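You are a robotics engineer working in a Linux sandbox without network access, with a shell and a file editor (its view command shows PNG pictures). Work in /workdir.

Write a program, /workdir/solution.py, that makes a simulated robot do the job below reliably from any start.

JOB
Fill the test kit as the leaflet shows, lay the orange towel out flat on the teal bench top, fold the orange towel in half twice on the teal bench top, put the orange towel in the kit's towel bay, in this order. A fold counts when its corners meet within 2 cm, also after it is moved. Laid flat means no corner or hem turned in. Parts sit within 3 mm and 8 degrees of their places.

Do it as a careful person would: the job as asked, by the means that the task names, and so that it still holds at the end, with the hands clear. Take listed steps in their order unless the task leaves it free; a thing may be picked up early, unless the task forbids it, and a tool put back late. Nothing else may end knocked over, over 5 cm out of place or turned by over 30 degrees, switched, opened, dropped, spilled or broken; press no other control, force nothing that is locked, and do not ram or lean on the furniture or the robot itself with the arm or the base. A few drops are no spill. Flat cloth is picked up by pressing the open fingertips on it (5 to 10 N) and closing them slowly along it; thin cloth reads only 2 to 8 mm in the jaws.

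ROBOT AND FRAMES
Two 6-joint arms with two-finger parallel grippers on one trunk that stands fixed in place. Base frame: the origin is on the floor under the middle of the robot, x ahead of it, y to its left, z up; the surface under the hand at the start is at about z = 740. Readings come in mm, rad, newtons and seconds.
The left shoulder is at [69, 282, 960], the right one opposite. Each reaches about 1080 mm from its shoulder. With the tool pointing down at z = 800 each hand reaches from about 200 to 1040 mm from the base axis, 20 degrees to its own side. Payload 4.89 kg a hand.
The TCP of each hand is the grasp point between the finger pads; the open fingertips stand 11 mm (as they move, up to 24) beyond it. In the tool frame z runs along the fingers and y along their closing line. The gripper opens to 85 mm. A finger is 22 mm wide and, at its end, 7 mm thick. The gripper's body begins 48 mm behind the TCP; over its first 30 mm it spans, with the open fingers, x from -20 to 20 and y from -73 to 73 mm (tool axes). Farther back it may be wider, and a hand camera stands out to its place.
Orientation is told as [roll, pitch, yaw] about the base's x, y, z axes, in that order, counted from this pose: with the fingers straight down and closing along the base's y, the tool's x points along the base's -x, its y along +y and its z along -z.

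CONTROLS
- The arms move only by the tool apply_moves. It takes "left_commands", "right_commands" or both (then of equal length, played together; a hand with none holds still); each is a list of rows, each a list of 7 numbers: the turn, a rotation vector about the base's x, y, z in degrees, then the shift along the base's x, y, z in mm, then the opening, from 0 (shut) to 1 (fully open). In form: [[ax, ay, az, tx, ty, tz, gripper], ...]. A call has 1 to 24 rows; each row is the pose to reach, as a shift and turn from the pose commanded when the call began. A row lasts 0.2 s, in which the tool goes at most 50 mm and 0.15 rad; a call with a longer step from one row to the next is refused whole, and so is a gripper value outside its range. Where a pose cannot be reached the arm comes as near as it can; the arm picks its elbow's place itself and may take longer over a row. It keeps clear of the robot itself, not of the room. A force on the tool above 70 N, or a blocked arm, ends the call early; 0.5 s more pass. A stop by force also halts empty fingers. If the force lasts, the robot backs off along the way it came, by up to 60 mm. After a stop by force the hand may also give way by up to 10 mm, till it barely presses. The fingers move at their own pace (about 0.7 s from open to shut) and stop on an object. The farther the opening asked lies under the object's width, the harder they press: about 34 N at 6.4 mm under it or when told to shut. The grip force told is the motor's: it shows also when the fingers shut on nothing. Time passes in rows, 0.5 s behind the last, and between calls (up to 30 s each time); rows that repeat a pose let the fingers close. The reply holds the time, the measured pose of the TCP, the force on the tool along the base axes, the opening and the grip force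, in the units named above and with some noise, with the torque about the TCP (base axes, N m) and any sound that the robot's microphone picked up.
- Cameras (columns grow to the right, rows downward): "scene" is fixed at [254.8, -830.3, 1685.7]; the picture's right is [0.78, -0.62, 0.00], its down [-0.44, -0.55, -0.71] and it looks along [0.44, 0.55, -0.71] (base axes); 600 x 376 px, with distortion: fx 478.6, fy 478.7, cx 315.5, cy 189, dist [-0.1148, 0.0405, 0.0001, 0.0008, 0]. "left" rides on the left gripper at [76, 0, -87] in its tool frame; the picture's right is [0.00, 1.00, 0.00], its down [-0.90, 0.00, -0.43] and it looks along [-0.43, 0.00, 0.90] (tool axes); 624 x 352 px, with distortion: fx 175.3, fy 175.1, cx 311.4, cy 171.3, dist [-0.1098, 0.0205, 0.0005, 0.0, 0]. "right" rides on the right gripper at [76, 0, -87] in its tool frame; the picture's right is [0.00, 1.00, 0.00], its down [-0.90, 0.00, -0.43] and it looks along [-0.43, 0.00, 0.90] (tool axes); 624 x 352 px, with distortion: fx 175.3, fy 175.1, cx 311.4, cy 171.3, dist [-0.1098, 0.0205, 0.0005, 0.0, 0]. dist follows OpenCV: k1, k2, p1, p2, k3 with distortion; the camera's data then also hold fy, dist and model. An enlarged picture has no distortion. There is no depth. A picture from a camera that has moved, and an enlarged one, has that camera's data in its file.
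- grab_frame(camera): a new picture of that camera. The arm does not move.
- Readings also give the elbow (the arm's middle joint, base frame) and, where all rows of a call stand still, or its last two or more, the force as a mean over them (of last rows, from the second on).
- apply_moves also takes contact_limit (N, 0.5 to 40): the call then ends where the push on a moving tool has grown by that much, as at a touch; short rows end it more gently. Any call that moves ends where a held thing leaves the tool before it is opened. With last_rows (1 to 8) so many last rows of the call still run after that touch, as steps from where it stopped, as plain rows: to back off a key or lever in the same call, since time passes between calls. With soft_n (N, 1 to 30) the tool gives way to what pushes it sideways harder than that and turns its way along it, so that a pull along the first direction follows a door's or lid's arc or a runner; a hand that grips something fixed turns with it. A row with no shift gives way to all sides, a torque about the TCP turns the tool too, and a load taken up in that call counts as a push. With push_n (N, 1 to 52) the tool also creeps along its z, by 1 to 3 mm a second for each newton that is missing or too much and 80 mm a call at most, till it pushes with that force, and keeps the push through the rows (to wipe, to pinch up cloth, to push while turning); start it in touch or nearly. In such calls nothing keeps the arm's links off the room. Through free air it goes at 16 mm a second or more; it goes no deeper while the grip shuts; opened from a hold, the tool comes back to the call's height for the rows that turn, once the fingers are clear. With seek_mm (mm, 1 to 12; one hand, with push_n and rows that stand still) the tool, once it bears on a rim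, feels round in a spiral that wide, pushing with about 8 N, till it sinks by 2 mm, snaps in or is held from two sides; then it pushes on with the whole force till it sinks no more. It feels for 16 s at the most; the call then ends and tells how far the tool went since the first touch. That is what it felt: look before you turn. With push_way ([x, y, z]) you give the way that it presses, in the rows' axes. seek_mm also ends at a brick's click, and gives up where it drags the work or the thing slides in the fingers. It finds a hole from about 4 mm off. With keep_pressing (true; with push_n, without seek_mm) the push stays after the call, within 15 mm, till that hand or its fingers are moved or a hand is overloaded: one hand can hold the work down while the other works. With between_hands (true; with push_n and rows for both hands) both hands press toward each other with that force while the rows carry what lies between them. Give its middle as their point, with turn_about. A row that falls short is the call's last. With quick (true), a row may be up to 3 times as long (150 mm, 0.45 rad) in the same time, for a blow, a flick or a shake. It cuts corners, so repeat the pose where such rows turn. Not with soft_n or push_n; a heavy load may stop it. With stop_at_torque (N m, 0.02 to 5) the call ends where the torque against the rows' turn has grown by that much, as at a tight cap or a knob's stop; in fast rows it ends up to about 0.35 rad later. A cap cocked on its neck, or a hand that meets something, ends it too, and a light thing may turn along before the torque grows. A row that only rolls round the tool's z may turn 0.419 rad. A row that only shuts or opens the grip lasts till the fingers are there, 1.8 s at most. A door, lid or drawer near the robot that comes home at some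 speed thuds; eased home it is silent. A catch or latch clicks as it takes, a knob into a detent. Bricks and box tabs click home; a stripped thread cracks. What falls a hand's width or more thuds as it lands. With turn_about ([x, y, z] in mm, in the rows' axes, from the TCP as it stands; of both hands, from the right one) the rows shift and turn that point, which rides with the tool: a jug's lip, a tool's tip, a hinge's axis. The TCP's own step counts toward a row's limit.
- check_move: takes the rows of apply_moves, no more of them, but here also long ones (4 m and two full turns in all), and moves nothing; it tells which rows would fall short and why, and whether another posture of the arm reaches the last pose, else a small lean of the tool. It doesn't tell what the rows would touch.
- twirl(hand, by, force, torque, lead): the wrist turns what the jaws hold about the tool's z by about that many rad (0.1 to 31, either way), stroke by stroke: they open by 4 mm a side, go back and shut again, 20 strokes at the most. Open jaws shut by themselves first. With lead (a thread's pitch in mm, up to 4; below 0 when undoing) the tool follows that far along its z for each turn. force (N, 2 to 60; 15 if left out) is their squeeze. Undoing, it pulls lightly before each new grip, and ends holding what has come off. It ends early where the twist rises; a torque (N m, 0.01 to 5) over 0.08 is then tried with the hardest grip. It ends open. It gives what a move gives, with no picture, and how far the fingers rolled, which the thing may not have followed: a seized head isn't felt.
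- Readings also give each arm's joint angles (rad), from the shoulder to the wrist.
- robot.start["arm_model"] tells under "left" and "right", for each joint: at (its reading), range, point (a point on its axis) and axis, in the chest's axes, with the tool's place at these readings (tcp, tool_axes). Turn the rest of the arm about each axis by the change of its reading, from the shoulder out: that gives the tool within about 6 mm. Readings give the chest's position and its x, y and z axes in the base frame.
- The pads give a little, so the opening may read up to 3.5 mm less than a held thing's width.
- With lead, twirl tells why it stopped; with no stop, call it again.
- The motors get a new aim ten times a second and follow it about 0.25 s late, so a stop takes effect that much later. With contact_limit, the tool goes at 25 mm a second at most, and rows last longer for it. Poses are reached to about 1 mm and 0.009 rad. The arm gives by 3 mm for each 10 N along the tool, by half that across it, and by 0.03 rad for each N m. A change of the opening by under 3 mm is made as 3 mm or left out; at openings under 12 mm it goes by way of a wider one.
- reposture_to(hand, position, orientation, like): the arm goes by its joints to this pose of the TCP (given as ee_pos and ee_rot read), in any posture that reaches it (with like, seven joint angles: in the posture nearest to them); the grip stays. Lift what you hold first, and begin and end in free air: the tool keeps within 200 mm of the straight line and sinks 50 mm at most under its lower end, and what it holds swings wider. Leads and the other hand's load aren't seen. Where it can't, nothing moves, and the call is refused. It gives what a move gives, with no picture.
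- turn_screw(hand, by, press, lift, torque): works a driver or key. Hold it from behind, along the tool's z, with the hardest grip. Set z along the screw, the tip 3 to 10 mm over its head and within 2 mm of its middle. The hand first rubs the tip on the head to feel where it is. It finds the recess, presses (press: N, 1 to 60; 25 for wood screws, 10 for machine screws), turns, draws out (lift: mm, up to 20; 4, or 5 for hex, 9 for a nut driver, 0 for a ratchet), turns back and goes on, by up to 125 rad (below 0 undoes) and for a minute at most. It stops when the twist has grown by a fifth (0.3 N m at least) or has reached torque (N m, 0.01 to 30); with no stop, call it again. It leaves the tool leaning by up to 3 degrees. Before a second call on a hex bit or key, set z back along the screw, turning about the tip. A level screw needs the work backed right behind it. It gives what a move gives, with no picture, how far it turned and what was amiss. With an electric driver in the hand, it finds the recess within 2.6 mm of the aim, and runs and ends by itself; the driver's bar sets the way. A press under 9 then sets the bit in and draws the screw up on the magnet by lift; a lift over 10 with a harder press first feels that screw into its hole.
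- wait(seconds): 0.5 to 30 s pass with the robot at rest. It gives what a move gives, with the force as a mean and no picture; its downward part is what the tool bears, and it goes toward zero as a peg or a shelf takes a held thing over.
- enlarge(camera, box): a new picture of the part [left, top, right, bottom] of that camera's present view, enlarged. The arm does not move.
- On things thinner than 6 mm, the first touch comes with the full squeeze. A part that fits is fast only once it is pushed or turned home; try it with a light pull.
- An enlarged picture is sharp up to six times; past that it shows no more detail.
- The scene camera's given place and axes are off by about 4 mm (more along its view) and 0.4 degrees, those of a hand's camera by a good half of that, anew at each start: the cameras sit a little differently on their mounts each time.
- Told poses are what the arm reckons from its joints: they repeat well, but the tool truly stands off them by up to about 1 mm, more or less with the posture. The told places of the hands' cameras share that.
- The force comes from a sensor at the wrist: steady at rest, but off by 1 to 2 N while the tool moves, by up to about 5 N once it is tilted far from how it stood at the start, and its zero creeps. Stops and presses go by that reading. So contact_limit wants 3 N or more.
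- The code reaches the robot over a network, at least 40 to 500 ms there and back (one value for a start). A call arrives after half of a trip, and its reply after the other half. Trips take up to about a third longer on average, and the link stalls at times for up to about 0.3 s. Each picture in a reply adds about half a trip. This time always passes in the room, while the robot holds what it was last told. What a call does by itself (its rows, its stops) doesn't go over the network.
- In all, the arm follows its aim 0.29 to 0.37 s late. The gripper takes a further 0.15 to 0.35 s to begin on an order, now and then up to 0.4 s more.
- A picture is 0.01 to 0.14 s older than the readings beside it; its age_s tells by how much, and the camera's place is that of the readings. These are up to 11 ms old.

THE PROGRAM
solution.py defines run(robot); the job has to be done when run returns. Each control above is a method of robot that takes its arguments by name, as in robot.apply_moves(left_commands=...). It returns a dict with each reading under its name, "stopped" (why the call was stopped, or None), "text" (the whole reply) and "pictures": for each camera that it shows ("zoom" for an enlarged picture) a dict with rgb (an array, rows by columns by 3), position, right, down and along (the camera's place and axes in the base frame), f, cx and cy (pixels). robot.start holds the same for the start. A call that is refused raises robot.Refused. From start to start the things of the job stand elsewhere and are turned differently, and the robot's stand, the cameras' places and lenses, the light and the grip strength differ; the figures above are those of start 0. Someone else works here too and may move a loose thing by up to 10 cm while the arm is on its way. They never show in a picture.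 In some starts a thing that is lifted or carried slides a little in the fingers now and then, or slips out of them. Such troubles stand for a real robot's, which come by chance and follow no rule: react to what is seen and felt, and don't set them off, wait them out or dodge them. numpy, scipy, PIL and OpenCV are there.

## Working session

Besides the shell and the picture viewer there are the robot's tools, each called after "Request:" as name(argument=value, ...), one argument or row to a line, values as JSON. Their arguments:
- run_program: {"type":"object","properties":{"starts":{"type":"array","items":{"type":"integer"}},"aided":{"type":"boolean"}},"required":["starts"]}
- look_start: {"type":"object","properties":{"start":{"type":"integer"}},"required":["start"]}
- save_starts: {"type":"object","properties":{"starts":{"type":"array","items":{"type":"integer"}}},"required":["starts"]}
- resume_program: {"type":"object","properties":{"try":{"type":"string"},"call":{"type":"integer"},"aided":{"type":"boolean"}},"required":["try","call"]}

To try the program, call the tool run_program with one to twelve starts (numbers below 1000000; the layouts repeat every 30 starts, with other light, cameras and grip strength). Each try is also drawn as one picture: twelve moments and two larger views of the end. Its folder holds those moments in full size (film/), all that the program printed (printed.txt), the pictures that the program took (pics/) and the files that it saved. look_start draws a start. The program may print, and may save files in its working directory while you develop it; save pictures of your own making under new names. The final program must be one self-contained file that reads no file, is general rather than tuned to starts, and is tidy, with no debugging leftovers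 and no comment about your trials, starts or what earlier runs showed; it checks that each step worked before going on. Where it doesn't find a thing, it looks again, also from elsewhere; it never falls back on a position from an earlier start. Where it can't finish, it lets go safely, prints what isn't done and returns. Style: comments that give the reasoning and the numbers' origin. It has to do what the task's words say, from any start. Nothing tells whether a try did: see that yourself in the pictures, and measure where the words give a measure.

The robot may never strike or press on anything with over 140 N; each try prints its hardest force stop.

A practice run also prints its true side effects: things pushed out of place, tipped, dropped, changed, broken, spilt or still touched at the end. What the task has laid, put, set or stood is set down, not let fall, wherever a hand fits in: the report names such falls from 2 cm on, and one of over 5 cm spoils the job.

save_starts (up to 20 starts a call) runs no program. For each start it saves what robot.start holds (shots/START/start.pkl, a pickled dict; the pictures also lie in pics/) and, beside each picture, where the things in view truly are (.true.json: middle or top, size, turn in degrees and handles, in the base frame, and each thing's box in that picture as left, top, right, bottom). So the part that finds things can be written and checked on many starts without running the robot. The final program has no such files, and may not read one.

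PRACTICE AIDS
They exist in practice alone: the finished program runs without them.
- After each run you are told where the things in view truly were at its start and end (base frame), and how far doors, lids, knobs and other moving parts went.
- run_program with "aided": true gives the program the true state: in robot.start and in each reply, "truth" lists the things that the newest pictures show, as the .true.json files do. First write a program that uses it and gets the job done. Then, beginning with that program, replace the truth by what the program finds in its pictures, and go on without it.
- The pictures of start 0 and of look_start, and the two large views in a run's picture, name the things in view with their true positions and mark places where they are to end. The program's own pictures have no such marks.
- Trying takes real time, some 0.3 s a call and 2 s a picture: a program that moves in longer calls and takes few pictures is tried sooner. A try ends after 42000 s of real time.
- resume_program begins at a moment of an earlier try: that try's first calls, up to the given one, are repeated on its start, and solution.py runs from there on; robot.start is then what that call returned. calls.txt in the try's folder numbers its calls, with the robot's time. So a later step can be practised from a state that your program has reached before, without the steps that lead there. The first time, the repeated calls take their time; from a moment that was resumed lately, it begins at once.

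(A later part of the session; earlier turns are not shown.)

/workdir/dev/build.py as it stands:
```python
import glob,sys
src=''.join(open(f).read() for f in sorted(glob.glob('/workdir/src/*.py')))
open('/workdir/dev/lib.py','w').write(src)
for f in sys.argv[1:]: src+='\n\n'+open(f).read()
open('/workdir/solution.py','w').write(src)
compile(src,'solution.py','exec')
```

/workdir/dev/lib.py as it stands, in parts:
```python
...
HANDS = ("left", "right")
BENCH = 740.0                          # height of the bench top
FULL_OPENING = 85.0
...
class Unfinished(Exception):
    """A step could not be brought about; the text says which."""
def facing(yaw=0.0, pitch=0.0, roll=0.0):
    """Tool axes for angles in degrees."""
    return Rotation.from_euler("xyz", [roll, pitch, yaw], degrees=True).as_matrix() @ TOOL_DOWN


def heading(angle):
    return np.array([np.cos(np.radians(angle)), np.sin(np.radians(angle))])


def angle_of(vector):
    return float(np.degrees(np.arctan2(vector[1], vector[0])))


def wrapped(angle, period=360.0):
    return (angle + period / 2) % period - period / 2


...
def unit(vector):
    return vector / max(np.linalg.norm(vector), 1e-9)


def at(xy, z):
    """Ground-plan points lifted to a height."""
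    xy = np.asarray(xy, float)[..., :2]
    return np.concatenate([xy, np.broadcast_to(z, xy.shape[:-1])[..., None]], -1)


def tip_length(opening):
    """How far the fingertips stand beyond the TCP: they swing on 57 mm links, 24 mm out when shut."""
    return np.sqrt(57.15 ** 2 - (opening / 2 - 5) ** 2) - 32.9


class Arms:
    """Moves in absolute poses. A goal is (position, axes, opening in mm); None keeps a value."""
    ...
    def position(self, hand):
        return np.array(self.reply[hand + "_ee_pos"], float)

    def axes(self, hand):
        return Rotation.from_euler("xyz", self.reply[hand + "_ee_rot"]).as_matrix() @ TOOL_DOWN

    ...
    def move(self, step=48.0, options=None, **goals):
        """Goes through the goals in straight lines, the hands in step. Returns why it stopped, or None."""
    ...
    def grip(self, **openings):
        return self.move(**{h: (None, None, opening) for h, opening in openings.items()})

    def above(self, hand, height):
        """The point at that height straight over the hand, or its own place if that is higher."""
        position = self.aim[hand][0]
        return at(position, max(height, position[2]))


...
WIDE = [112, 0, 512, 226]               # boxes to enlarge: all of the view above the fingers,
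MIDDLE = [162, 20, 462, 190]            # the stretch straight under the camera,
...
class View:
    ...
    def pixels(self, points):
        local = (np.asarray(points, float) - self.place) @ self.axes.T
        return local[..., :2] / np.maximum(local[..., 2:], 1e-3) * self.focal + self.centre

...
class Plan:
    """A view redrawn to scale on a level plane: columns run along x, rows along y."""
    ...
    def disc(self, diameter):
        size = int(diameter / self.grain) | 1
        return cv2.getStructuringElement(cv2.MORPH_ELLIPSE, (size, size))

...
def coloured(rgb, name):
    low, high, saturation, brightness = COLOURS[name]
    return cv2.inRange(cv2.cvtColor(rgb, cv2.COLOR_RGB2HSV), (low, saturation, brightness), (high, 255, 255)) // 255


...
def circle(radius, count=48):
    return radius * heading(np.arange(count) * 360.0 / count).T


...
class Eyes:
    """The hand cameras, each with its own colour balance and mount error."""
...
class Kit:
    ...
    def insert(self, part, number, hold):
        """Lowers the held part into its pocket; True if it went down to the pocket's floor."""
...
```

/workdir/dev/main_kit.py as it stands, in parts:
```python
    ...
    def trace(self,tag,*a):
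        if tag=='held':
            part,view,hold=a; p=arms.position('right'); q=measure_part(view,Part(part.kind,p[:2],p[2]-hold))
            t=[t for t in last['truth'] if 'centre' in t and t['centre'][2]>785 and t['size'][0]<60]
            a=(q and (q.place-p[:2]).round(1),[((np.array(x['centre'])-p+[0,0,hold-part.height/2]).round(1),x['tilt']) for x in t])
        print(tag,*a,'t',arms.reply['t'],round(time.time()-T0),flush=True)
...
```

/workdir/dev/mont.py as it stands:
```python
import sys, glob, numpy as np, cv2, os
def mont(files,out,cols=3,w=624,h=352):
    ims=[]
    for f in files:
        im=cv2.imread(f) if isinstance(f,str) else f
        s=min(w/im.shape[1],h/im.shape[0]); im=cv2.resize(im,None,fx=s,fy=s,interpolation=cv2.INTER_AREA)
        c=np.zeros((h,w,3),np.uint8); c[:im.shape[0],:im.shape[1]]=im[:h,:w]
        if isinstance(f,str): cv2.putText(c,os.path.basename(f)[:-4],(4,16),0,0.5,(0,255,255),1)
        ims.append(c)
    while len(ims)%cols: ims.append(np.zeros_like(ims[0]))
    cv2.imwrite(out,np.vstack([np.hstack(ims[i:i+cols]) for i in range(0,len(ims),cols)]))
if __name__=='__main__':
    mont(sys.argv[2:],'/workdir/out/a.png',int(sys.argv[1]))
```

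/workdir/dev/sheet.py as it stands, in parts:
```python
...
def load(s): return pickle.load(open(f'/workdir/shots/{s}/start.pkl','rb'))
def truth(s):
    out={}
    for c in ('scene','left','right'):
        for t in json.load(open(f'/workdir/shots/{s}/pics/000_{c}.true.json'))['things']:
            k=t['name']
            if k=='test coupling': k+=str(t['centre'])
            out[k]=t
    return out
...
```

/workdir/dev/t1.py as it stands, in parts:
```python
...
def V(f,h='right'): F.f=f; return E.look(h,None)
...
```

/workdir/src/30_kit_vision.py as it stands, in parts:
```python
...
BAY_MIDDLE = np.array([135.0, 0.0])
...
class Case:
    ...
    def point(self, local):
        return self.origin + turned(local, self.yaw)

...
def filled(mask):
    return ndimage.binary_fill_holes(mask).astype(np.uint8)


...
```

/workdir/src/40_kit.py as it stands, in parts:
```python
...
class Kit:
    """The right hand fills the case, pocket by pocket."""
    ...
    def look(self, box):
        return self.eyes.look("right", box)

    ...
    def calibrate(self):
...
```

```bash
cd /workdir && ls runs/008_start10 runs/008_start10/pics runs/008_start10/film && cat runs/008_start10/printed.txt | cut -c1-260 && python3 dev/mont.py 3 runs/008_start10/pics/*zoom.png && tail -20 runs/008_start10/calls.txt | cut -c1-200
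```

```text
runs/008_start10:
calls.txt
film
film.png
pics
printed.txt
solution.py

runs/008_start10/film:
00_0s.png
01_23s.png
02_42s.png
03_59s.png
04_77s.png
05_95s.png
06_107s.png
07_126s.png
08_150s.png
09_176s.png
10_210s.png
11_232s.png

runs/008_start10/pics:
149_zoom.json
149_zoom.png
155_zoom.json
155_zoom.png
157_zoom.json
157_zoom.png
160_zoom.json
160_zoom.png
162_zoom.json
162_zoom.png
164_zoom.json
164_zoom.png
165_scene.json
165_scene.png
171_zoom.json
171_zoom.png
start [[641, 210, 741], [693, 154, 745], [493, 188, 741], [575, 273, 745]] open 0.33 top 796.0 
touch l [674.1, 165.0, 766.0] F[-0.3, 0.0, 1.9] w36.5 stopped in row 5 (left hand): the force on the tool changed  199.8 669
pinched l [674.5, 165.1, 766.5] F[-0.4, 0.2, 6.8] w3.1  203.8 723
lift l [673.2, 164.8, 847.3] F[0.4, -0.2, -0.2] w2.9  205.6 760
 [[674, 188, 741], [702, 170, 823], [488, 185, 741], [574, 273, 746]] open 0.36 top 857.0 
hang l [559.3, 149.8, 1227.7] F[0.2, -0.2, 0.1] w2.9 r [520.7, -199.8, 1049.6] F[1.5, 0.6, 1.1] w85.2  209.6 837
hang [[583, 97, 1051], [588, 155, 1203], [522, 137, 998], [486, 162, 889]] open 0.15 top 1236.0 
turn [[613, 169, 1050], [554, 180, 1207], [557, 117, 993], [540, 73, 888]] open 0.15 top 1235.0 
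turn [[503, 113, 1052], [564, 122, 1205], [557, 166, 994], [556, 220, 885]] open 0.15 top 1235.0 
drag l [460.4, -40.0, 790.4] F[-0.1, 0.4, -0.1] w2.9  226.3 1134
laid [[588, 31, 741], [485, -85, 746], [510, 89, 753], [484, 126, 741]] open 0.32 top 786.0 
121 194.4 s enlarge
122 196.6 s apply_moves
123 197.9 s apply_moves
124 199.8 s apply_moves
125 203.8 s apply_moves
126 204.1 s enlarge
127 205.6 s apply_moves
128 205.9 s enlarge
129 209.6 s apply_moves
130 209.9 s enlarge
131 212.1 s apply_moves
132 212.5 s enlarge
133 217.9 s apply_moves
134 218.2 s enlarge
135 218.7 s grab_frame
136 220.8 s apply_moves
137 226.3 s apply_moves
138 228.3 s apply_moves
139 231.0 s apply_moves
140 231.3 s enlarge
```

View /workdir/out/a.png

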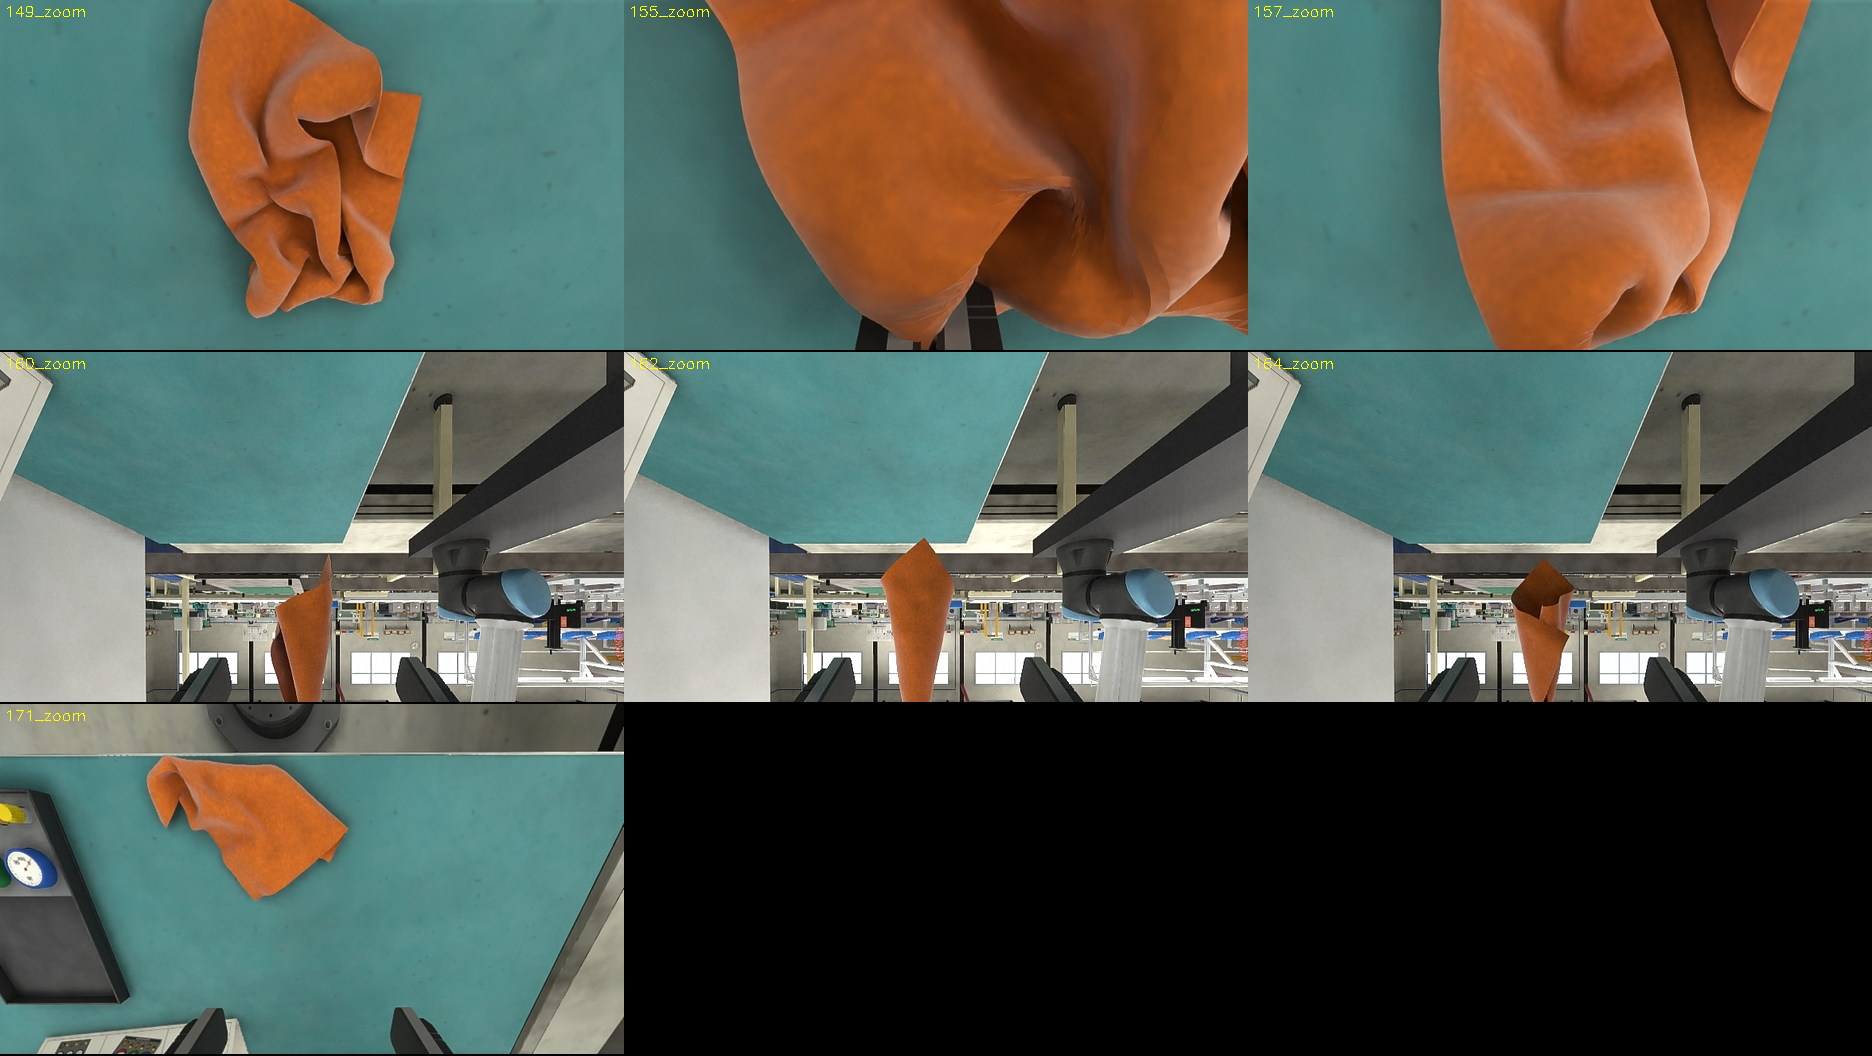

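```bash
cd /workdir && python3 -c "
import sys; sys.path.insert(0,'dev')
from sheet import *
d=load(0)
import pprint
for h in ('left','right'):
    m=d['arm_model'][h]
    for k,v in (m.items() if isinstance(m,dict) else enumerate(m)): print(h,k,v)
for s in range(30):
    t=truth(s); print(s,load(s)['left_ee_pos'],t.get('teal bench top',{}).get('centre') or t.get('teal bench top',{}).get('top'), end=' | ')
"; cat dev/cam.py | head -30
```

```text
left at [-0.06859, 0.39951, 0.0, 1.46538, 1.86506, 1.57184, -0.06946]
left range [[-2.96706, 2.96706], [-1.65806, 1.95477], [0.0, 0.0], [0.03491, 2.86234], [-1.15192, 4.76475], [-2.96706, 2.96706], [-3.05433, 3.05433]]
left point [[60.0, 420.0, 0.0], [69.5, 282.3, 0.0], [69.5, 282.3, 0.0], [225.4, 424.3, 391.5], [599.7, 450.0, 277.9], [608.4, 323.3, 277.9], [708.2, 330.3, 177.9]]
left axis [[0.0, 0.0, -1.0], [-0.0685, 0.9977, 0.0], [0.0, 0.0, 0.0], [-0.0685, 0.9977, 0.0], [0.0685, -0.9977, 0.0], [0.9977, 0.0685, 0.0003], [-0.0002, -0.0011, 1.0]]
left slides [False, False, False, False, False, False, False]
left tcp [708.2, 330.4, 35.9]
left tool_axes [[-1.0, 0.0009, -0.0002], [0.0009, 1.0, 0.0011], [0.0002, 0.0011, -1.0]]
right at [0.05114, 0.24696, 0.0, 1.46171, 1.70903, 1.5708, 0.05096]
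right range [[-2.96706, 2.96706], [-1.65806, 1.95477], [0.0, 0.0], [0.03491, 2.86234], [-1.15192, 4.76475], [-2.96706, 2.96706], [-3.05433, 3.05433]]
right point [[60.0, -420.0, 0.0], [52.9, -282.2, 0.0], [52.9, -282.2, 0.0], [163.4, -407.7, 412.1], [551.2, -387.8, 358.2], [544.7, -261.0, 358.2], [644.6, -255.9, 258.2]]
right axis [[0.0, 0.0, 1.0], [-0.0511, 0.9987, 0.0], [0.0, 0.0, 0.0], [-0.0511, 0.9987, 0.0], [0.0511, -0.9987, 0.0], [-0.9987, -0.0511, -0.0002], [0.0002, 0.0001, -1.0]]
right slides [False, False, False, False, False, False, False]
right tcp [644.6, -255.9, 116.2]
right tool_axes [[-1.0, -0.0001, -0.0002], [-0.0001, 1.0, 0.0001], [0.0002, 0.0001, -1.0]]
0 [708.3, 330.5, 996.0] [700.0, -20.0, 740.0] | 1 [569.4, 242.4, 1027.5] [650.0, 30.0, 740.0] | 2 [613.2, 271.1, 990.9] [700.0, -20.0, 740.0] | 3 [551.0, 102.9, 1029.0] [750.0, -120.0, 740.0] | 4 [532.4, 175.3, 1013.5] [600.0, -20.0, 740.0] | 5 [542.6, 312.2, 1067.2] [750.0, 30.0, 740.0] | 6 [513.2, 225.5, 1051.6] [650.0, -20.0, 740.0] | 7 [668.5, 310.2, 1058.4] [700.0, 30.0, 740.0] | 8 [668.3, 175.8, 1008.0] [750.0, -20.0, 740.0] | 9 [642.2, 165.4, 985.1] [750.0, -70.0, 740.0] | 10 [671.4, 204.7, 1050.2] [750.0, -20.0, 740.0] | 11 [671.1, 255.2, 992.1] [600.0, -70.0, 740.0] | 12 [548.4, 115.1, 1061.9] [700.0, -120.0, 740.0] | 13 [668.5, 183.9, 1005.0] [650.0, -70.0, 740.0] | 14 [572.8, 343.9, 1051.0] [750.0, 30.0, 740.0] | 15 [657.6, 129.0, 1013.3] [750.0, -120.0, 740.0] | 16 [535.8, 164.7, 1052.6] [700.0, -70.0, 740.0] | 17 [579.5, 272.1, 1072.9] [750.0, 30.0, 740.0] | 18 [684.3, 202.1, 1006.4] [650.0, -70.0, 740.0] | 19 [544.1, 134.7, 1085.2] [700.0, -20.0, 740.0] | 20 [622.7, 231.1, 1054.9] [700.0, 30.0, 740.0] | 21 [686.6, 290.4, 1054.7] [750.0, 30.0, 740.0] | 22 [664.4, 247.6, 1073.1] [700.0, 30.0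, 740.0] | 23 [541.3, 144.5, 1001.0] [750.0, -70.0, 740.0] | 24 [530.5, 180.2, 1040.6] [650.0, -70.0, 740.0] | 25 [558.0, 206.9, 1058.2] [650.0, -20.0, 740.0] | 26 [551.7, 98.5, 982.0] [750.0, -70.0, 740.0] | 27 [552.5, 91.7, 992.8] [700.0, -120.0, 740.0] | 28 [651.3, 219.2, 1001.1] [750.0, -20.0, 740.0] | 29 [538.5, 156.0, 1057.8] [750.0, -70.0, 740.0] | import numpy as np, cv2, json
def loadpic(path):
    d=json.load(open(path.replace('.png','.json')))
    d={k:(np.array(v) if isinstance(v,list) else v) for k,v in d.items()}
    d['rgb']=cv2.imread(path)[:,:,::-1].copy()
    return d
class Cam:
    def __init__(s,p):
        s.rgb=p['rgb']; s.o=np.array(p['position'],float); s.A=np.array([p['right'],p['down'],p['along']],float)
        s.f=p['f']; s.fy=p.get('fy',p['f']); s.cx=p['cx']; s.cy=p['cy']; s.dist=np.array(p['dist']) if 'dist' in p else None
    def px(s,P):
        q=(np.asarray(P,float)-s.o)@s.A.T
        x=q[...,0]/q[...,2]; y=q[...,1]/q[...,2]
        if s.dist is not None:
            k1,k2,p1,p2,_=s.dist; r=x*x+y*y; k=1+k1*r+k2*r*r
            x,y=x*k+2*p1*x*y+p2*(r+2*x*x),y*k+p1*(r+2*y*y)+2*p2*x*y
        return np.stack([x*s.f+s.cx,y*s.fy+s.cy],-1)
    def top(s,x0,x1,y0,y1,z,res):
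        X,Y=np.meshgrid(np.arange(x1,x0,-res),np.arange(y1,y0,-res),indexing='ij')
        uv=s.px(np.stack([X,Y,np.full_like(X,z)],-1)).astype(np.float32)
        return cv2.remap(s.rgb,uv[...,0],uv[...,1],cv2.INTER_CUBIC)
```

```bash
cd /workdir && python3 - <<'E'
import re
s=open('src/40_kit.py').read()
s=''.join(l for l in s.splitlines(True) if 'self.trace(' not in l)
open('src/40_kit.py','w').write(s)
E
cat > src/50_towel_vision.py <<'E'


# ---------------------------------------------------------------- seeing the towel

SIDE = 280.0     # of the square towel
PINCH = 30.0     # the fingers' opening as they are set on the cloth


class Tip:
    """A corner of the outline. sides point away from it; blunt is how far the cloth stays short of it."""

    def __init__(self, place, sides, blunt, index):
        self.place, self.sides, self.blunt, self.index = place, sides, blunt, index
        self.angle = abs(wrapped(angle_of(sides[0]) - angle_of(sides[1])))
        self.inward = unit(sides[0] + sides[1])


def fit_line(points):
    """A point on the best line and its direction, from the first points toward the last."""
    middle = points.mean(0)
    direction = np.linalg.svd(points - middle)[2][0]
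    return middle, direction * np.sign(direction @ (points[-1] - points[0]))


def cross(a, b):
    return a[..., 0] * b[..., 1] - a[..., 1] * b[..., 0]


def meet(first, second):
    (p, u), (q, v) = first, second
    return p + u * cross(q - p, v) / cross(u, v)


class Shape:
    """The towel's outline from above, with a point for each mm of its length."""

    def __init__(self, plan, mask):
        self.plan, self.mask = plan, mask
        self.area = mask.sum() * plan.grain ** 2
        self.middle = plan.point(np.argwhere(mask).mean(0)[::-1])
        self.whole = bool(plan.seen[cv2.dilate(mask, plan.disc(7)) > 0].all())
        ring = plan.point(max(cv2.findContours(mask, cv2.RETR_EXTERNAL, cv2.CHAIN_APPROX_NONE)[0], key=len)[:, 0])
        ring = ndimage.gaussian_filter1d(ring, 1.0, axis=0, mode="wrap")
        run = np.concatenate([[0], np.cumsum(np.linalg.norm(np.diff(ring, axis=0), axis=1))])
        self.outline = np.stack([np.interp(np.arange(run[-1]), run, ring[:, k]) for k in (0, 1)], -1)
        self.tips = self.find_tips()

    def along(self, index, steps):
        return self.outline[(index + np.asarray(steps)) % len(self.outline)]

    def find_tips(self):
        back, ahead = (np.roll(self.outline, steps, 0) - self.outline for steps in (14, -14))
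        bend = 180 - np.degrees(np.arctan2(cross(back, ahead), (back * ahead).sum(1))) % 360
        tips = []
        for index in np.flatnonzero((bend > 35) & (bend == ndimage.maximum_filter1d(bend, 25, mode="wrap"))):
            lines = [fit_line(self.along(index, way * np.arange(5, 24))) for way in (-1, 1)]
            sharp = abs(cross(lines[0][1], lines[1][1])) > 0.3
            place = meet(*lines) if sharp else self.outline[index]
            blunt = np.linalg.norm(self.along(index, np.arange(-8, 9)) - place, axis=1).min()
            tips.append(Tip(place if blunt < 6 else self.outline[index], [u for _, u in lines], blunt, index))
        return tips

    def seat(self, point, closing, reach=PINCH / 2 + 7, breadth=11.0):
        """The place nearest to the point where both fingertips stand on the cloth."""
        size = int(np.hypot(reach, breadth) / self.plan.grain) + 1
        offsets = np.stack(np.meshgrid(*[np.arange(-size, size + 1) * self.plan.grain] * 2), -1)
        footprint = (np.abs(offsets @ closing) <= reach) & (np.abs(cross(offsets, closing)) <= breadth)
        places = self.plan.point(np.argwhere(cv2.erode(self.mask, footprint.astype(np.uint8)))[:, ::-1])
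        return places[np.linalg.norm(places - point, axis=1).argmin()] if len(places) else self.middle

    def box(self):
        """The corners of the least rectangle round the outline."""
        return cv2.boxPoints(cv2.minAreaRect(self.outline.astype(np.float32))).astype(float)


def find_towel(view, z=BENCH + 2):
    """The largest orange patch in the view, or None."""
    plan = Plan(view, view.place[:2] - 520, view.place[:2] + 520, z, 1.0)
    red, green = plan.rgb[..., 0].astype(np.float32), plan.rgb[..., 1]
    # This ratio is 0.1 where a pixel is half bench and half towel, and holds in shadows and sheen too.
    mask = ((red - green > 0.1 * (red + green) + 2) & plan.seen).astype(np.uint8)
    count, labels = cv2.connectedComponents(cv2.morphologyEx(mask, cv2.MORPH_OPEN, plan.disc(3)))
    orange = np.bincount(labels[coloured(plan.rgb, "orange") > 0], minlength=count + 1)
    orange[0] = 0
    return Shape(plan, filled(labels == orange.argmax())) if orange.max() > 2500 else None
E
cat > src/60_towel.py <<'E'


# ---------------------------------------------------------------- spreading and folding the towel

TIPS_DOWN = BENCH + tip_length(0)   # the TCP's height when the shut fingertips touch the bench
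SIDES = {"left": 1.0, "right": -1.0}


class Towel:
    def __init__(self, arms, eyes, kit):
        self.arms, self.eyes, self.kit = arms, eyes, kit
        self.front = kit.case.origin[0] - 126
        self.lane = kit.case.origin[1] + 450
        self.last_seen = kit.case.origin + (50, 565)

    def observe(self):
        for _ in range(3):
            post = self.last_seen + (10, 0)
            goals = {"left": (at((450, max(post[1] + 300, 400)), 1080), facing(), PINCH),
                     "right": (at(post, 1080), facing(), FULL_OPENING)}
            self.arms.move(**{h: [(self.arms.above(h, 860), None, None), goal] for h, goal in goals.items()})
            shape = find_towel(self.eyes.look("right", WIDE))
            if shape is None:
                raise Unfinished("the towel is not to be seen")
            self.last_seen = shape.middle
            if shape.whole:
                break
        return shape

    def hover(self, places, yaws):
        self.arms.move(**{h: [(at(places[h], TIPS_DOWN + 100), facing(yaws[h]), PINCH)] for h in places})

    def pinch(self, places, shift=np.zeros(2)):
        self.arms.move(**{h: (at(p, TIPS_DOWN + 9), None, None) for h, p in places.items()})
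        parts = [0, 0.25, 0.5, 0.75, 1, 1]
        self.arms.move(options={"push_n": 7}, **{
            h: [(at(p + shift * part, TIPS_DOWN + 9), None, PINCH * (1 - part)) for part in parts]
            for h, p in places.items()})

    def let_go(self, hands):
        self.arms.grip(**{h: PINCH + 6 for h in hands})
        self.arms.move(step=25, **{h: (self.arms.above(h, TIPS_DOWN + 75), None, None) for h in hands})

    def abreast(self, middle, span, z, turn=0.0, lean=0.0):
        """Goals for both hands side by side, closing across the line between them, the cameras outward."""
        return {h: (at(middle + side * span / 2 * heading(90 + turn), z), facing(turn - 90 * side), None)
                for h, side in SIDES.items()}

    def follow(self, stations, **settings):
        return self.arms.move(**{h: [station[h] for station in stations] for h in stations[0]}, **settings)

    def spread(self, shape, first, second):
        if first[1] < second[1]:
            first, second = second, first
        turn = angle_of(first - second) - 90
        places = {h: shape.seat(p, heading(turn)) for h, p in zip(HANDS, (first, second))}
        self.hover(places, {h: np.clip(turn - 90 * side, -165, 170) for h, side in SIDES.items()})
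        self.pinch(places)
        middle, span = (places["left"] + places["right"]) / 2, np.linalg.norm(places["left"] - places["right"])
        start = np.array([self.front + 60, self.lane])
        top = TIPS_DOWN + 310
        self.arms.move(**{h: (at(p + unit(middle - p) * 4, TIPS_DOWN + 120), None, None) for h, p in places.items()})
        self.follow([self.abreast(middle + (start - middle) * part, span - 8, top - 190 * (1 - part), turn * (1 - part))
                     for part in (0.33, 0.67, 1)])
        self.follow([self.abreast(start, 1.42 * SIDE, top)], step=3.5, options={"contact_limit": 3})
        span = np.linalg.norm(self.arms.position("left") - self.arms.position("right")) - 8
        self.lay(span)
        self.let_go(HANDS)

    def lay(self, span):
        path = [(-25, 300), (-25, 130), (110, 100), (260, 25), (310, 3)]
        self.follow([self.abreast(np.array([self.front + x, self.lane]), span, TIPS_DOWN + z) for x, z in path], step=35)

    def drag(self, shape, point):
        """Hangs the towel from one hand and trails it onto the bench, which brings a corner out at its tail."""
        closing = unit(shape.middle - point)
        yaw = wrapped(angle_of(closing) - 90, 180)
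        places = {"right": shape.seat(point, closing)}
        self.hover(places, {"right": yaw})
        self.pinch(places)
        x = self.front + 170
        path = [(x, self.lane + 230, 380), (x, self.lane + 130, 280), (x, self.lane - 100, 60), (x, self.lane - 170, 5)]
        self.arms.move(left=(np.array([500, self.lane + 480, 1100]), None, None),
                       right=(at(places["right"], TIPS_DOWN + 200), None, None))
        self.arms.move(step=40, right=[(np.array([x, y, TIPS_DOWN + z]), facing(), None) for x, y, z in path])
        self.let_go(["right"])

    def turn_over(self, places, way, travel, lean):
        """Carries the pinched edge along an arc onto the opposite one."""
        axis = np.array([-way[1], way[0], 0.0])
        starts = {h: (p + way * PINCH / 2, self.arms.aim[h][1]) for h, p in places.items()}
        self.pinch(places, way * PINCH / 2)
        stations = []
        for part in np.linspace(0, 1, 11)[1:]:
            tilt = Rotation.from_rotvec(axis * np.radians(lean) * part).as_matrix()
            stations.append({h: (at(p + way * travel * (1 - np.cos(np.pi * part)) / 2,
                                    BENCH + 6 + 0.42 * travel * np.sin(np.pi * part)) - tilt @ axes[:, 2] * tip_length(0),
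                                 tilt @ axes, None) for h, (p, axes) in starts.items()})
        self.follow(stations, step=30)
        self.let_go(list(places))

    def first_fold(self, shape, lean=0.0):
        corners = shape.box()
        edges = [(corners[k], corners[(k + 1) % 4]) for k in range(4)]
        a, b = sorted(max(edges, key=lambda e: e[0][0] + e[1][0]), key=lambda p: -p[1])
        way = unit(corners.mean(0) - (a + b) / 2)
        length = 2 * np.linalg.norm(corners.mean(0) - (a + b) / 2)
        inset = PINCH / 2 + 9
        places = {"left": a + unit(b - a) * 16 + way * inset, "right": b + unit(a - b) * 16 + way * inset}
        turn = angle_of(a - b) - 90
        self.hover(places, {h: turn - 90 * side for h, side in SIDES.items()})
        self.turn_over(places, way, length - 2 * inset - PINCH, lean)

    def second_fold(self, shape, lean=0.0):
        corners = shape.box()
        edges = sorted([(corners[k], corners[(k + 1) % 4]) for k in range(4)], key=lambda e: np.linalg.norm(e[0] - e[1]))
        a, b = max(edges[:2], key=lambda e: e[0][1] + e[1][1])
        way = unit(corners.mean(0) - (a + b) / 2)
        length = 2 * np.linalg.norm(corners.mean(0) - (a + b) / 2)
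        inset = PINCH / 2 + 12
        places = {"right": (a + b) / 2 + way * inset}
        self.hover(places, {"right": wrapped(angle_of(way) - 90, 180)})
        self.turn_over(places, way, length - 2 * inset - PINCH, lean)

    def stow(self, shape):
        corners = shape.box()
        edges = [(corners[k], corners[(k + 1) % 4]) for k in range(4)]
        a, b = min(edges, key=lambda e: e[0][1] + e[1][1])
        way = unit(corners.mean(0) - (a + b) / 2)
        length = 2 * np.linalg.norm(corners.mean(0) - (a + b) / 2)
        inset = PINCH / 2 + 18
        places = {"right": (a + b) / 2 + way * inset}
        self.hover(places, {"right": wrapped(angle_of(way) - 90, 180)})
        self.pinch(places)
        case = self.kit.case
        end = length / 2 - inset
        depth = length - inset - PINCH / 2
        self.arms.move(step=30, right=[(at(places["right"] + way * 40, TIPS_DOWN + depth + 60), None, None)])
        path = [(70, depth + 60), (70, depth + 8), (20, depth - 15), (-end + 15, 45), (-end, 10)]
        self.arms.move(step=30, right=[(at(case.point(BAY_MIDDLE + (0, y)), TIPS_DOWN + 4 + z), facing(case.yaw), None)
                                       for y, z in path])
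        self.let_go(["right"])
E
cat > dev/harness.py <<'E'
import time, pickle, traceback
T0=time.time()
LOG=open('log.txt','w')
np.set_printoptions(suppress=True,linewidth=200)
def log(*a): print(*a,file=LOG,flush=True)
POSES=[708.3,569.4,613.2,551.0,532.4,542.6,513.2,668.5,668.3,642.2,671.4,671.1,548.4,668.5,572.8,657.6,535.8,579.5,684.3,544.1,622.7,686.6,664.4,541.3,530.5,558.0,551.7,552.5,651.3,538.5]
POSEY=[330.5,242.4,271.1,102.9,175.3,312.2,225.5,310.2,175.8,165.4,204.7,255.2,115.1,183.9,343.9,129.0,164.7,272.1,202.1,134.7,231.1,290.4,247.6,144.5,180.2,206.9,98.5,91.7,219.2,156.0]
def layout(robot):
    p=robot.start['left_ee_pos']; return int(np.argmin(np.hypot(np.array(POSES)-p[0],np.array(POSEY)-p[1])))
def brief(x):
    if isinstance(x,np.ndarray): return x.round(1).tolist() if x.size<13 else '[..]'
    if isinstance(x,(float,np.floating)): return round(float(x),2)
    if isinstance(x,dict): return {k:brief(v) for k,v in x.items()}
    if isinstance(x,(list,tuple)): return [brief(v) for v in x]
    if isinstance(x,Part): return (x.kind,brief(x.place),x.turn)
    if x is None or isinstance(x,(int,str,bool,np.bool_,np.integer)): return x
    return type(x).__name__
class Spy:
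    def __init__(s,r):
        s.r=r; s.start=r.start; s.n=0; s.truth=r.start.get('truth',[]); s.shots=[]; s.eyes=None; s.tag=''; s.t=0
    def __getattr__(s,k):
        f=getattr(s.r,k)
        def g(**a):
            s.n+=1; return f(**a)
        return g
    def towel(s):
        t=[t for t in s.truth if t['name']=='orange towel']
        return np.array(t[0]['own_corners'],float) if t else None
    def enlarge(s,**k):
        r=s.r.enlarge(**k); s.n+=1; s.truth=r.get('truth',[])
        t=[t for t in s.truth if t['name']=='orange towel']
        s.shots.append(dict(n=s.n,hand=k['camera'],tag=s.tag,truth=s.truth,mount=s.eyes.mount[k['camera']],t=r['t']))
        pickle.dump(s.shots,open('shots.pkl','wb'))
        log(f"  #{s.n} pic{len(s.shots)-1} {k['camera']}",*([np.array(t[0]['own_corners']).astype(int).tolist(),'open',t[0]['lies_open'],'top',t[0]['top_z']] if t else []))
        return r
    def apply_moves(s,**k):
        r=s.r.apply_moves(**k); s.n+=1; s.t=r['t']
        hs=[h for h in HANDS if h+'_commands' in k]
        odd=[l for l in r['text'].splitlines() if any(w in l.lower() for w in ('short','sound','reach','slid','slip'))]
        log(f"  #{s.n} t{r['t']} r{time.time()-T0:.0f} n{len(k[hs[0]+'_commands'])}",*[f"{a}={b}" for a,b in k.items() if 'commands' not in a],
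            *[f"{h[0].upper()}{r[h+'_ee_pos']} F{r[h+'_force']} w{r[h+'_grip_width']}" for h in hs],(r['stopped'] or '')[:110],' '.join(odd)[:200])
        return r
SPY=None
def watch(cls,*names):
    for n in names:
        def make(n,f):
            def g(self,*a,**k):
                log(n,*[brief(x) for x in a],brief(k) or ''); old=SPY.tag; SPY.tag=n
                r=f(self,*a,**k); SPY.tag=old
                if r is not None: log(n,'->',brief(r))
                return r
            setattr(cls,n,g)
        make(n,getattr(cls,n))
def rig(robot):
    global SPY
    SPY=Spy(robot); arms,eyes=Arms(SPY),Eyes(SPY); SPY.eyes=eyes
    return SPY,arms,eyes
E
cat > dev/x2.py <<'E'
def run(robot):
    global PINCH
    spy,arms,eyes=rig(robot); L=layout(robot)
    order=[3,9,11,12,13,15,16,18,23,24,26,27,29]; v=order.index(L) if L in order else 0
    watch(Towel,'observe','spread','drag','pinch','let_go','first_fold','second_fold','stow','lay')
    arms.move(left=(np.array([480,470,1080.]),facing(),None))
    kit=Kit(arms,eyes); kit.calibrate()
    T=Towel(arms,eyes,kit); T.lane=kit.case.origin[1]+705
    lean=[0,30,15][v%3]; one_hand=v%2==0
    if v%4>=2:
        def lay(self,span):
            log('lay B',span)
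            path=[(0,300),(10,262),(60,225),(270,25),(310,3)]
            self.follow([self.abreast(np.array([self.front+x,self.lane]),span,TIPS_DOWN+z) for x,z in path],step=35)
        Towel.lay=lay
    log('variant',v,'lean',lean,'one',one_hand,'front',T.front,'lane',T.lane)
    try:
        for it in range(5):
            sh=T.observe(); C=spy.towel()
            log('area',round(sh.area/SIDE**2,2),[(t.place.round().tolist(),round(t.angle),round(t.blunt,1)) for t in sh.tips])
            d=np.array([np.linalg.norm(sh.outline-c[:2],axis=1).min() for c in C])
            ex=(d<9)&(C[:,2]<765); side=np.linalg.norm(C-np.roll(C,-1,0),axis=1)
            if ex.all() and side.min()>0.93*SIDE and sh.area>0.9*SIDE**2: log('FLAT',it); print('flat after',it); break
            if it==4: print('not flat'); return
            clean=[ex[k] and min(np.linalg.norm(C[k]-C[j]) for j in range(4) if j!=k)>25 for k in range(4)]
            pairs=[(side[k],k) for k in range(4) if clean[k] and clean[(k+1)%4] and side[k]>150]
            if pairs:
                k=max(pairs)[1]; log('PAIR',k); T.spread(sh,C[k,:2],C[(k+1)%4,:2]); continue
            a,b=max(((a,b) for a in sh.tips for b in sh.tips),key=lambda p:np.linalg.norm(p[0].place-p[1].place))
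            dist=np.linalg.norm(a.place-b.place)
            if abs(a.angle-90)+5*a.blunt>abs(b.angle-90)+5*b.blunt: a,b=b,a
            if (it==0 and one_hand) or dist<150: T.drag(sh,a.place); continue
            p=a.place
            if dist>SIDE:
                best=[]
                for way in (-1,1):
                    for n in range(100,30,-10):
                        pts=sh.along(a.index,way*np.arange(3,n)); m,u=fit_line(pts)
                        if np.abs(cross(pts-m,u)).max()<4: best.append((n,way)); break
                if best: n,way=max(best); p=sh.along(a.index,way*(n-10)); log('offset',n,way)
            T.spread(sh,p,b.place)
        T.first_fold(sh,lean); sh=T.observe()
        T.second_fold(sh,lean); sh=T.observe()
        T.stow(sh); arms.move(right=(at(kit.case.point(BAY_MIDDLE),1000),facing(),85)); eyes.look('right',MIDDLE)
    except Exception: log(traceback.format_exc()); print('ERR')
E
python3 dev/build.py dev/harness.py dev/x2.py && cd dev && python3 - <<'E'
from t1 import *
for n in ('149','171'):
    t=time.time(); sh=find_towel(V(f'/workdir/runs/008_start10/pics/{n}_zoom.png','left'))
    print(round(sh.area/SIDE**2,2),sh.whole,[(t.place.round().tolist(),round(t.angle),round(t.blunt,1)) for t in sh.tips],time.time()-t)
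    print(sh.seat(sh.tips[0].place,heading(30)),time.time()-t)
E
```

```text
0.39 False [([467.0, 132.0], 113, np.float64(1.5)), ([495.0, 245.0], 126, np.float64(1.7)), ([519.0, 280.0], 90, np.float64(1.5)), ([645.0, 273.0], 140, np.float64(0.1)), ([682.0, 265.0], 99, np.float64(2.2)), ([701.0, 139.0], 74, np.float64(5.9))] 0.24699044227600098
[491.2 147.4] 0.26553845405578613
0.36 True [([425.0, -103.0], 124, np.float64(2.4)), ([403.0, -72.0], 133, np.float64(1.3)), ([484.0, 173.0], 92, np.float64(1.3)), ([525.0, 150.0], 114, np.float64(0.5)), ([585.0, 26.0], 108, np.float64(1.0)), ([483.0, -55.0], 109, np.float64(0.5)), ([485.0, -93.0], 56, np.float64(4.7))] 0.19546866416931152
[437.  -79.8] 0.22246599197387695
```

```bash
cd /workdir/dev && python3 - <<'E'
from t1 import *
from mont import mont
ims=[]
for n,C in (('171',[[588,31,741],[485,-85,746],[510,89,753],[484,126,741]]),('160',[[583, 97, 1051], [588, 155, 1203], [522, 137, 998], [486, 162, 889]]),('162',[[613, 169, 1050], [554, 180, 1207], [557, 117, 993], [540, 73, 888]]),('164',[[503, 113, 1052], [564, 122, 1205], [557, 166, 994], [556, 220, 885]])):
    v=V(f'/workdir/runs/008_start10/pics/{n}_zoom.png','left'); P=v.pixels(np.array(C,float))
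    x0,y0=(120,20) if n=='171' else (180,160)
    im=cv2.resize(v.rgb[y0:y0+190,x0:x0+260,::-1],None,fx=3,fy=3,interpolation=cv2.INTER_CUBIC)
    for k,p in enumerate(P):
        q=tuple(((p-(x0,y0))*3+1).astype(int)); cv2.circle(im,q,4,(255,0,0),-1); cv2.putText(im,str(k),q,0,0.7,(255,255,255),2)
    ims.append(im)
mont(ims,'/workdir/out/a.png',2,780,570)
E
```

```text
(no output)
```

View /workdir/out/a.png

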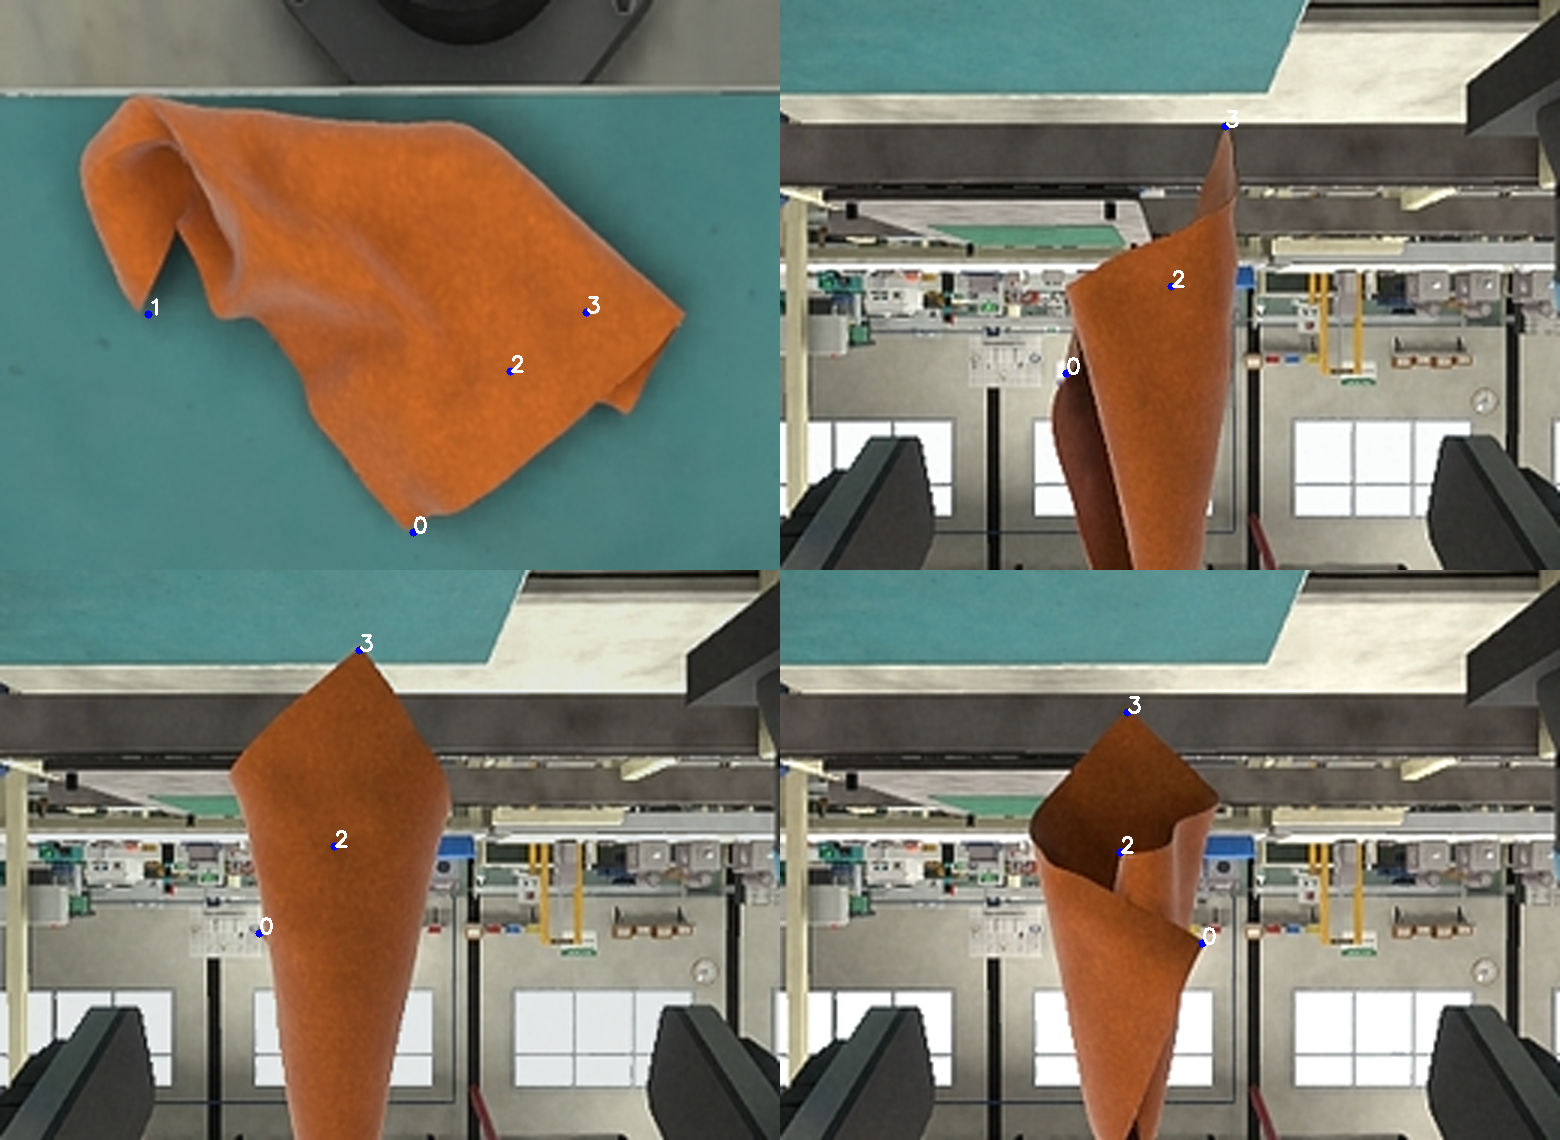

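```bash
cd /workdir && python3 - <<'E'
s=open('src/60_towel.py').read()
s=s.replace("""        x = self.front + 170
        path = [(x, self.lane + 230, 380), (x, self.lane + 130, 280), (x, self.lane - 100, 60), (x, self.lane - 170, 5)]
""","""        x, y = self.front, self.lane
        path = [(x + 60, y + 100, 390), (x - 30, y + 130, 390), (x - 30, y + 130, 130), (x + 250, y - 80, 50), (x + 320, y - 130, 5)]
""")
s=s.replace("""                       right=(at(places["right"], TIPS_DOWN + 200), None, None))""","""                       right=(at(places["right"], TIPS_DOWN + 260), None, None))""")
open('src/60_towel.py','w').write(s)
E
python3 dev/build.py dev/harness.py dev/x2.py
```

```text
(no output)
```

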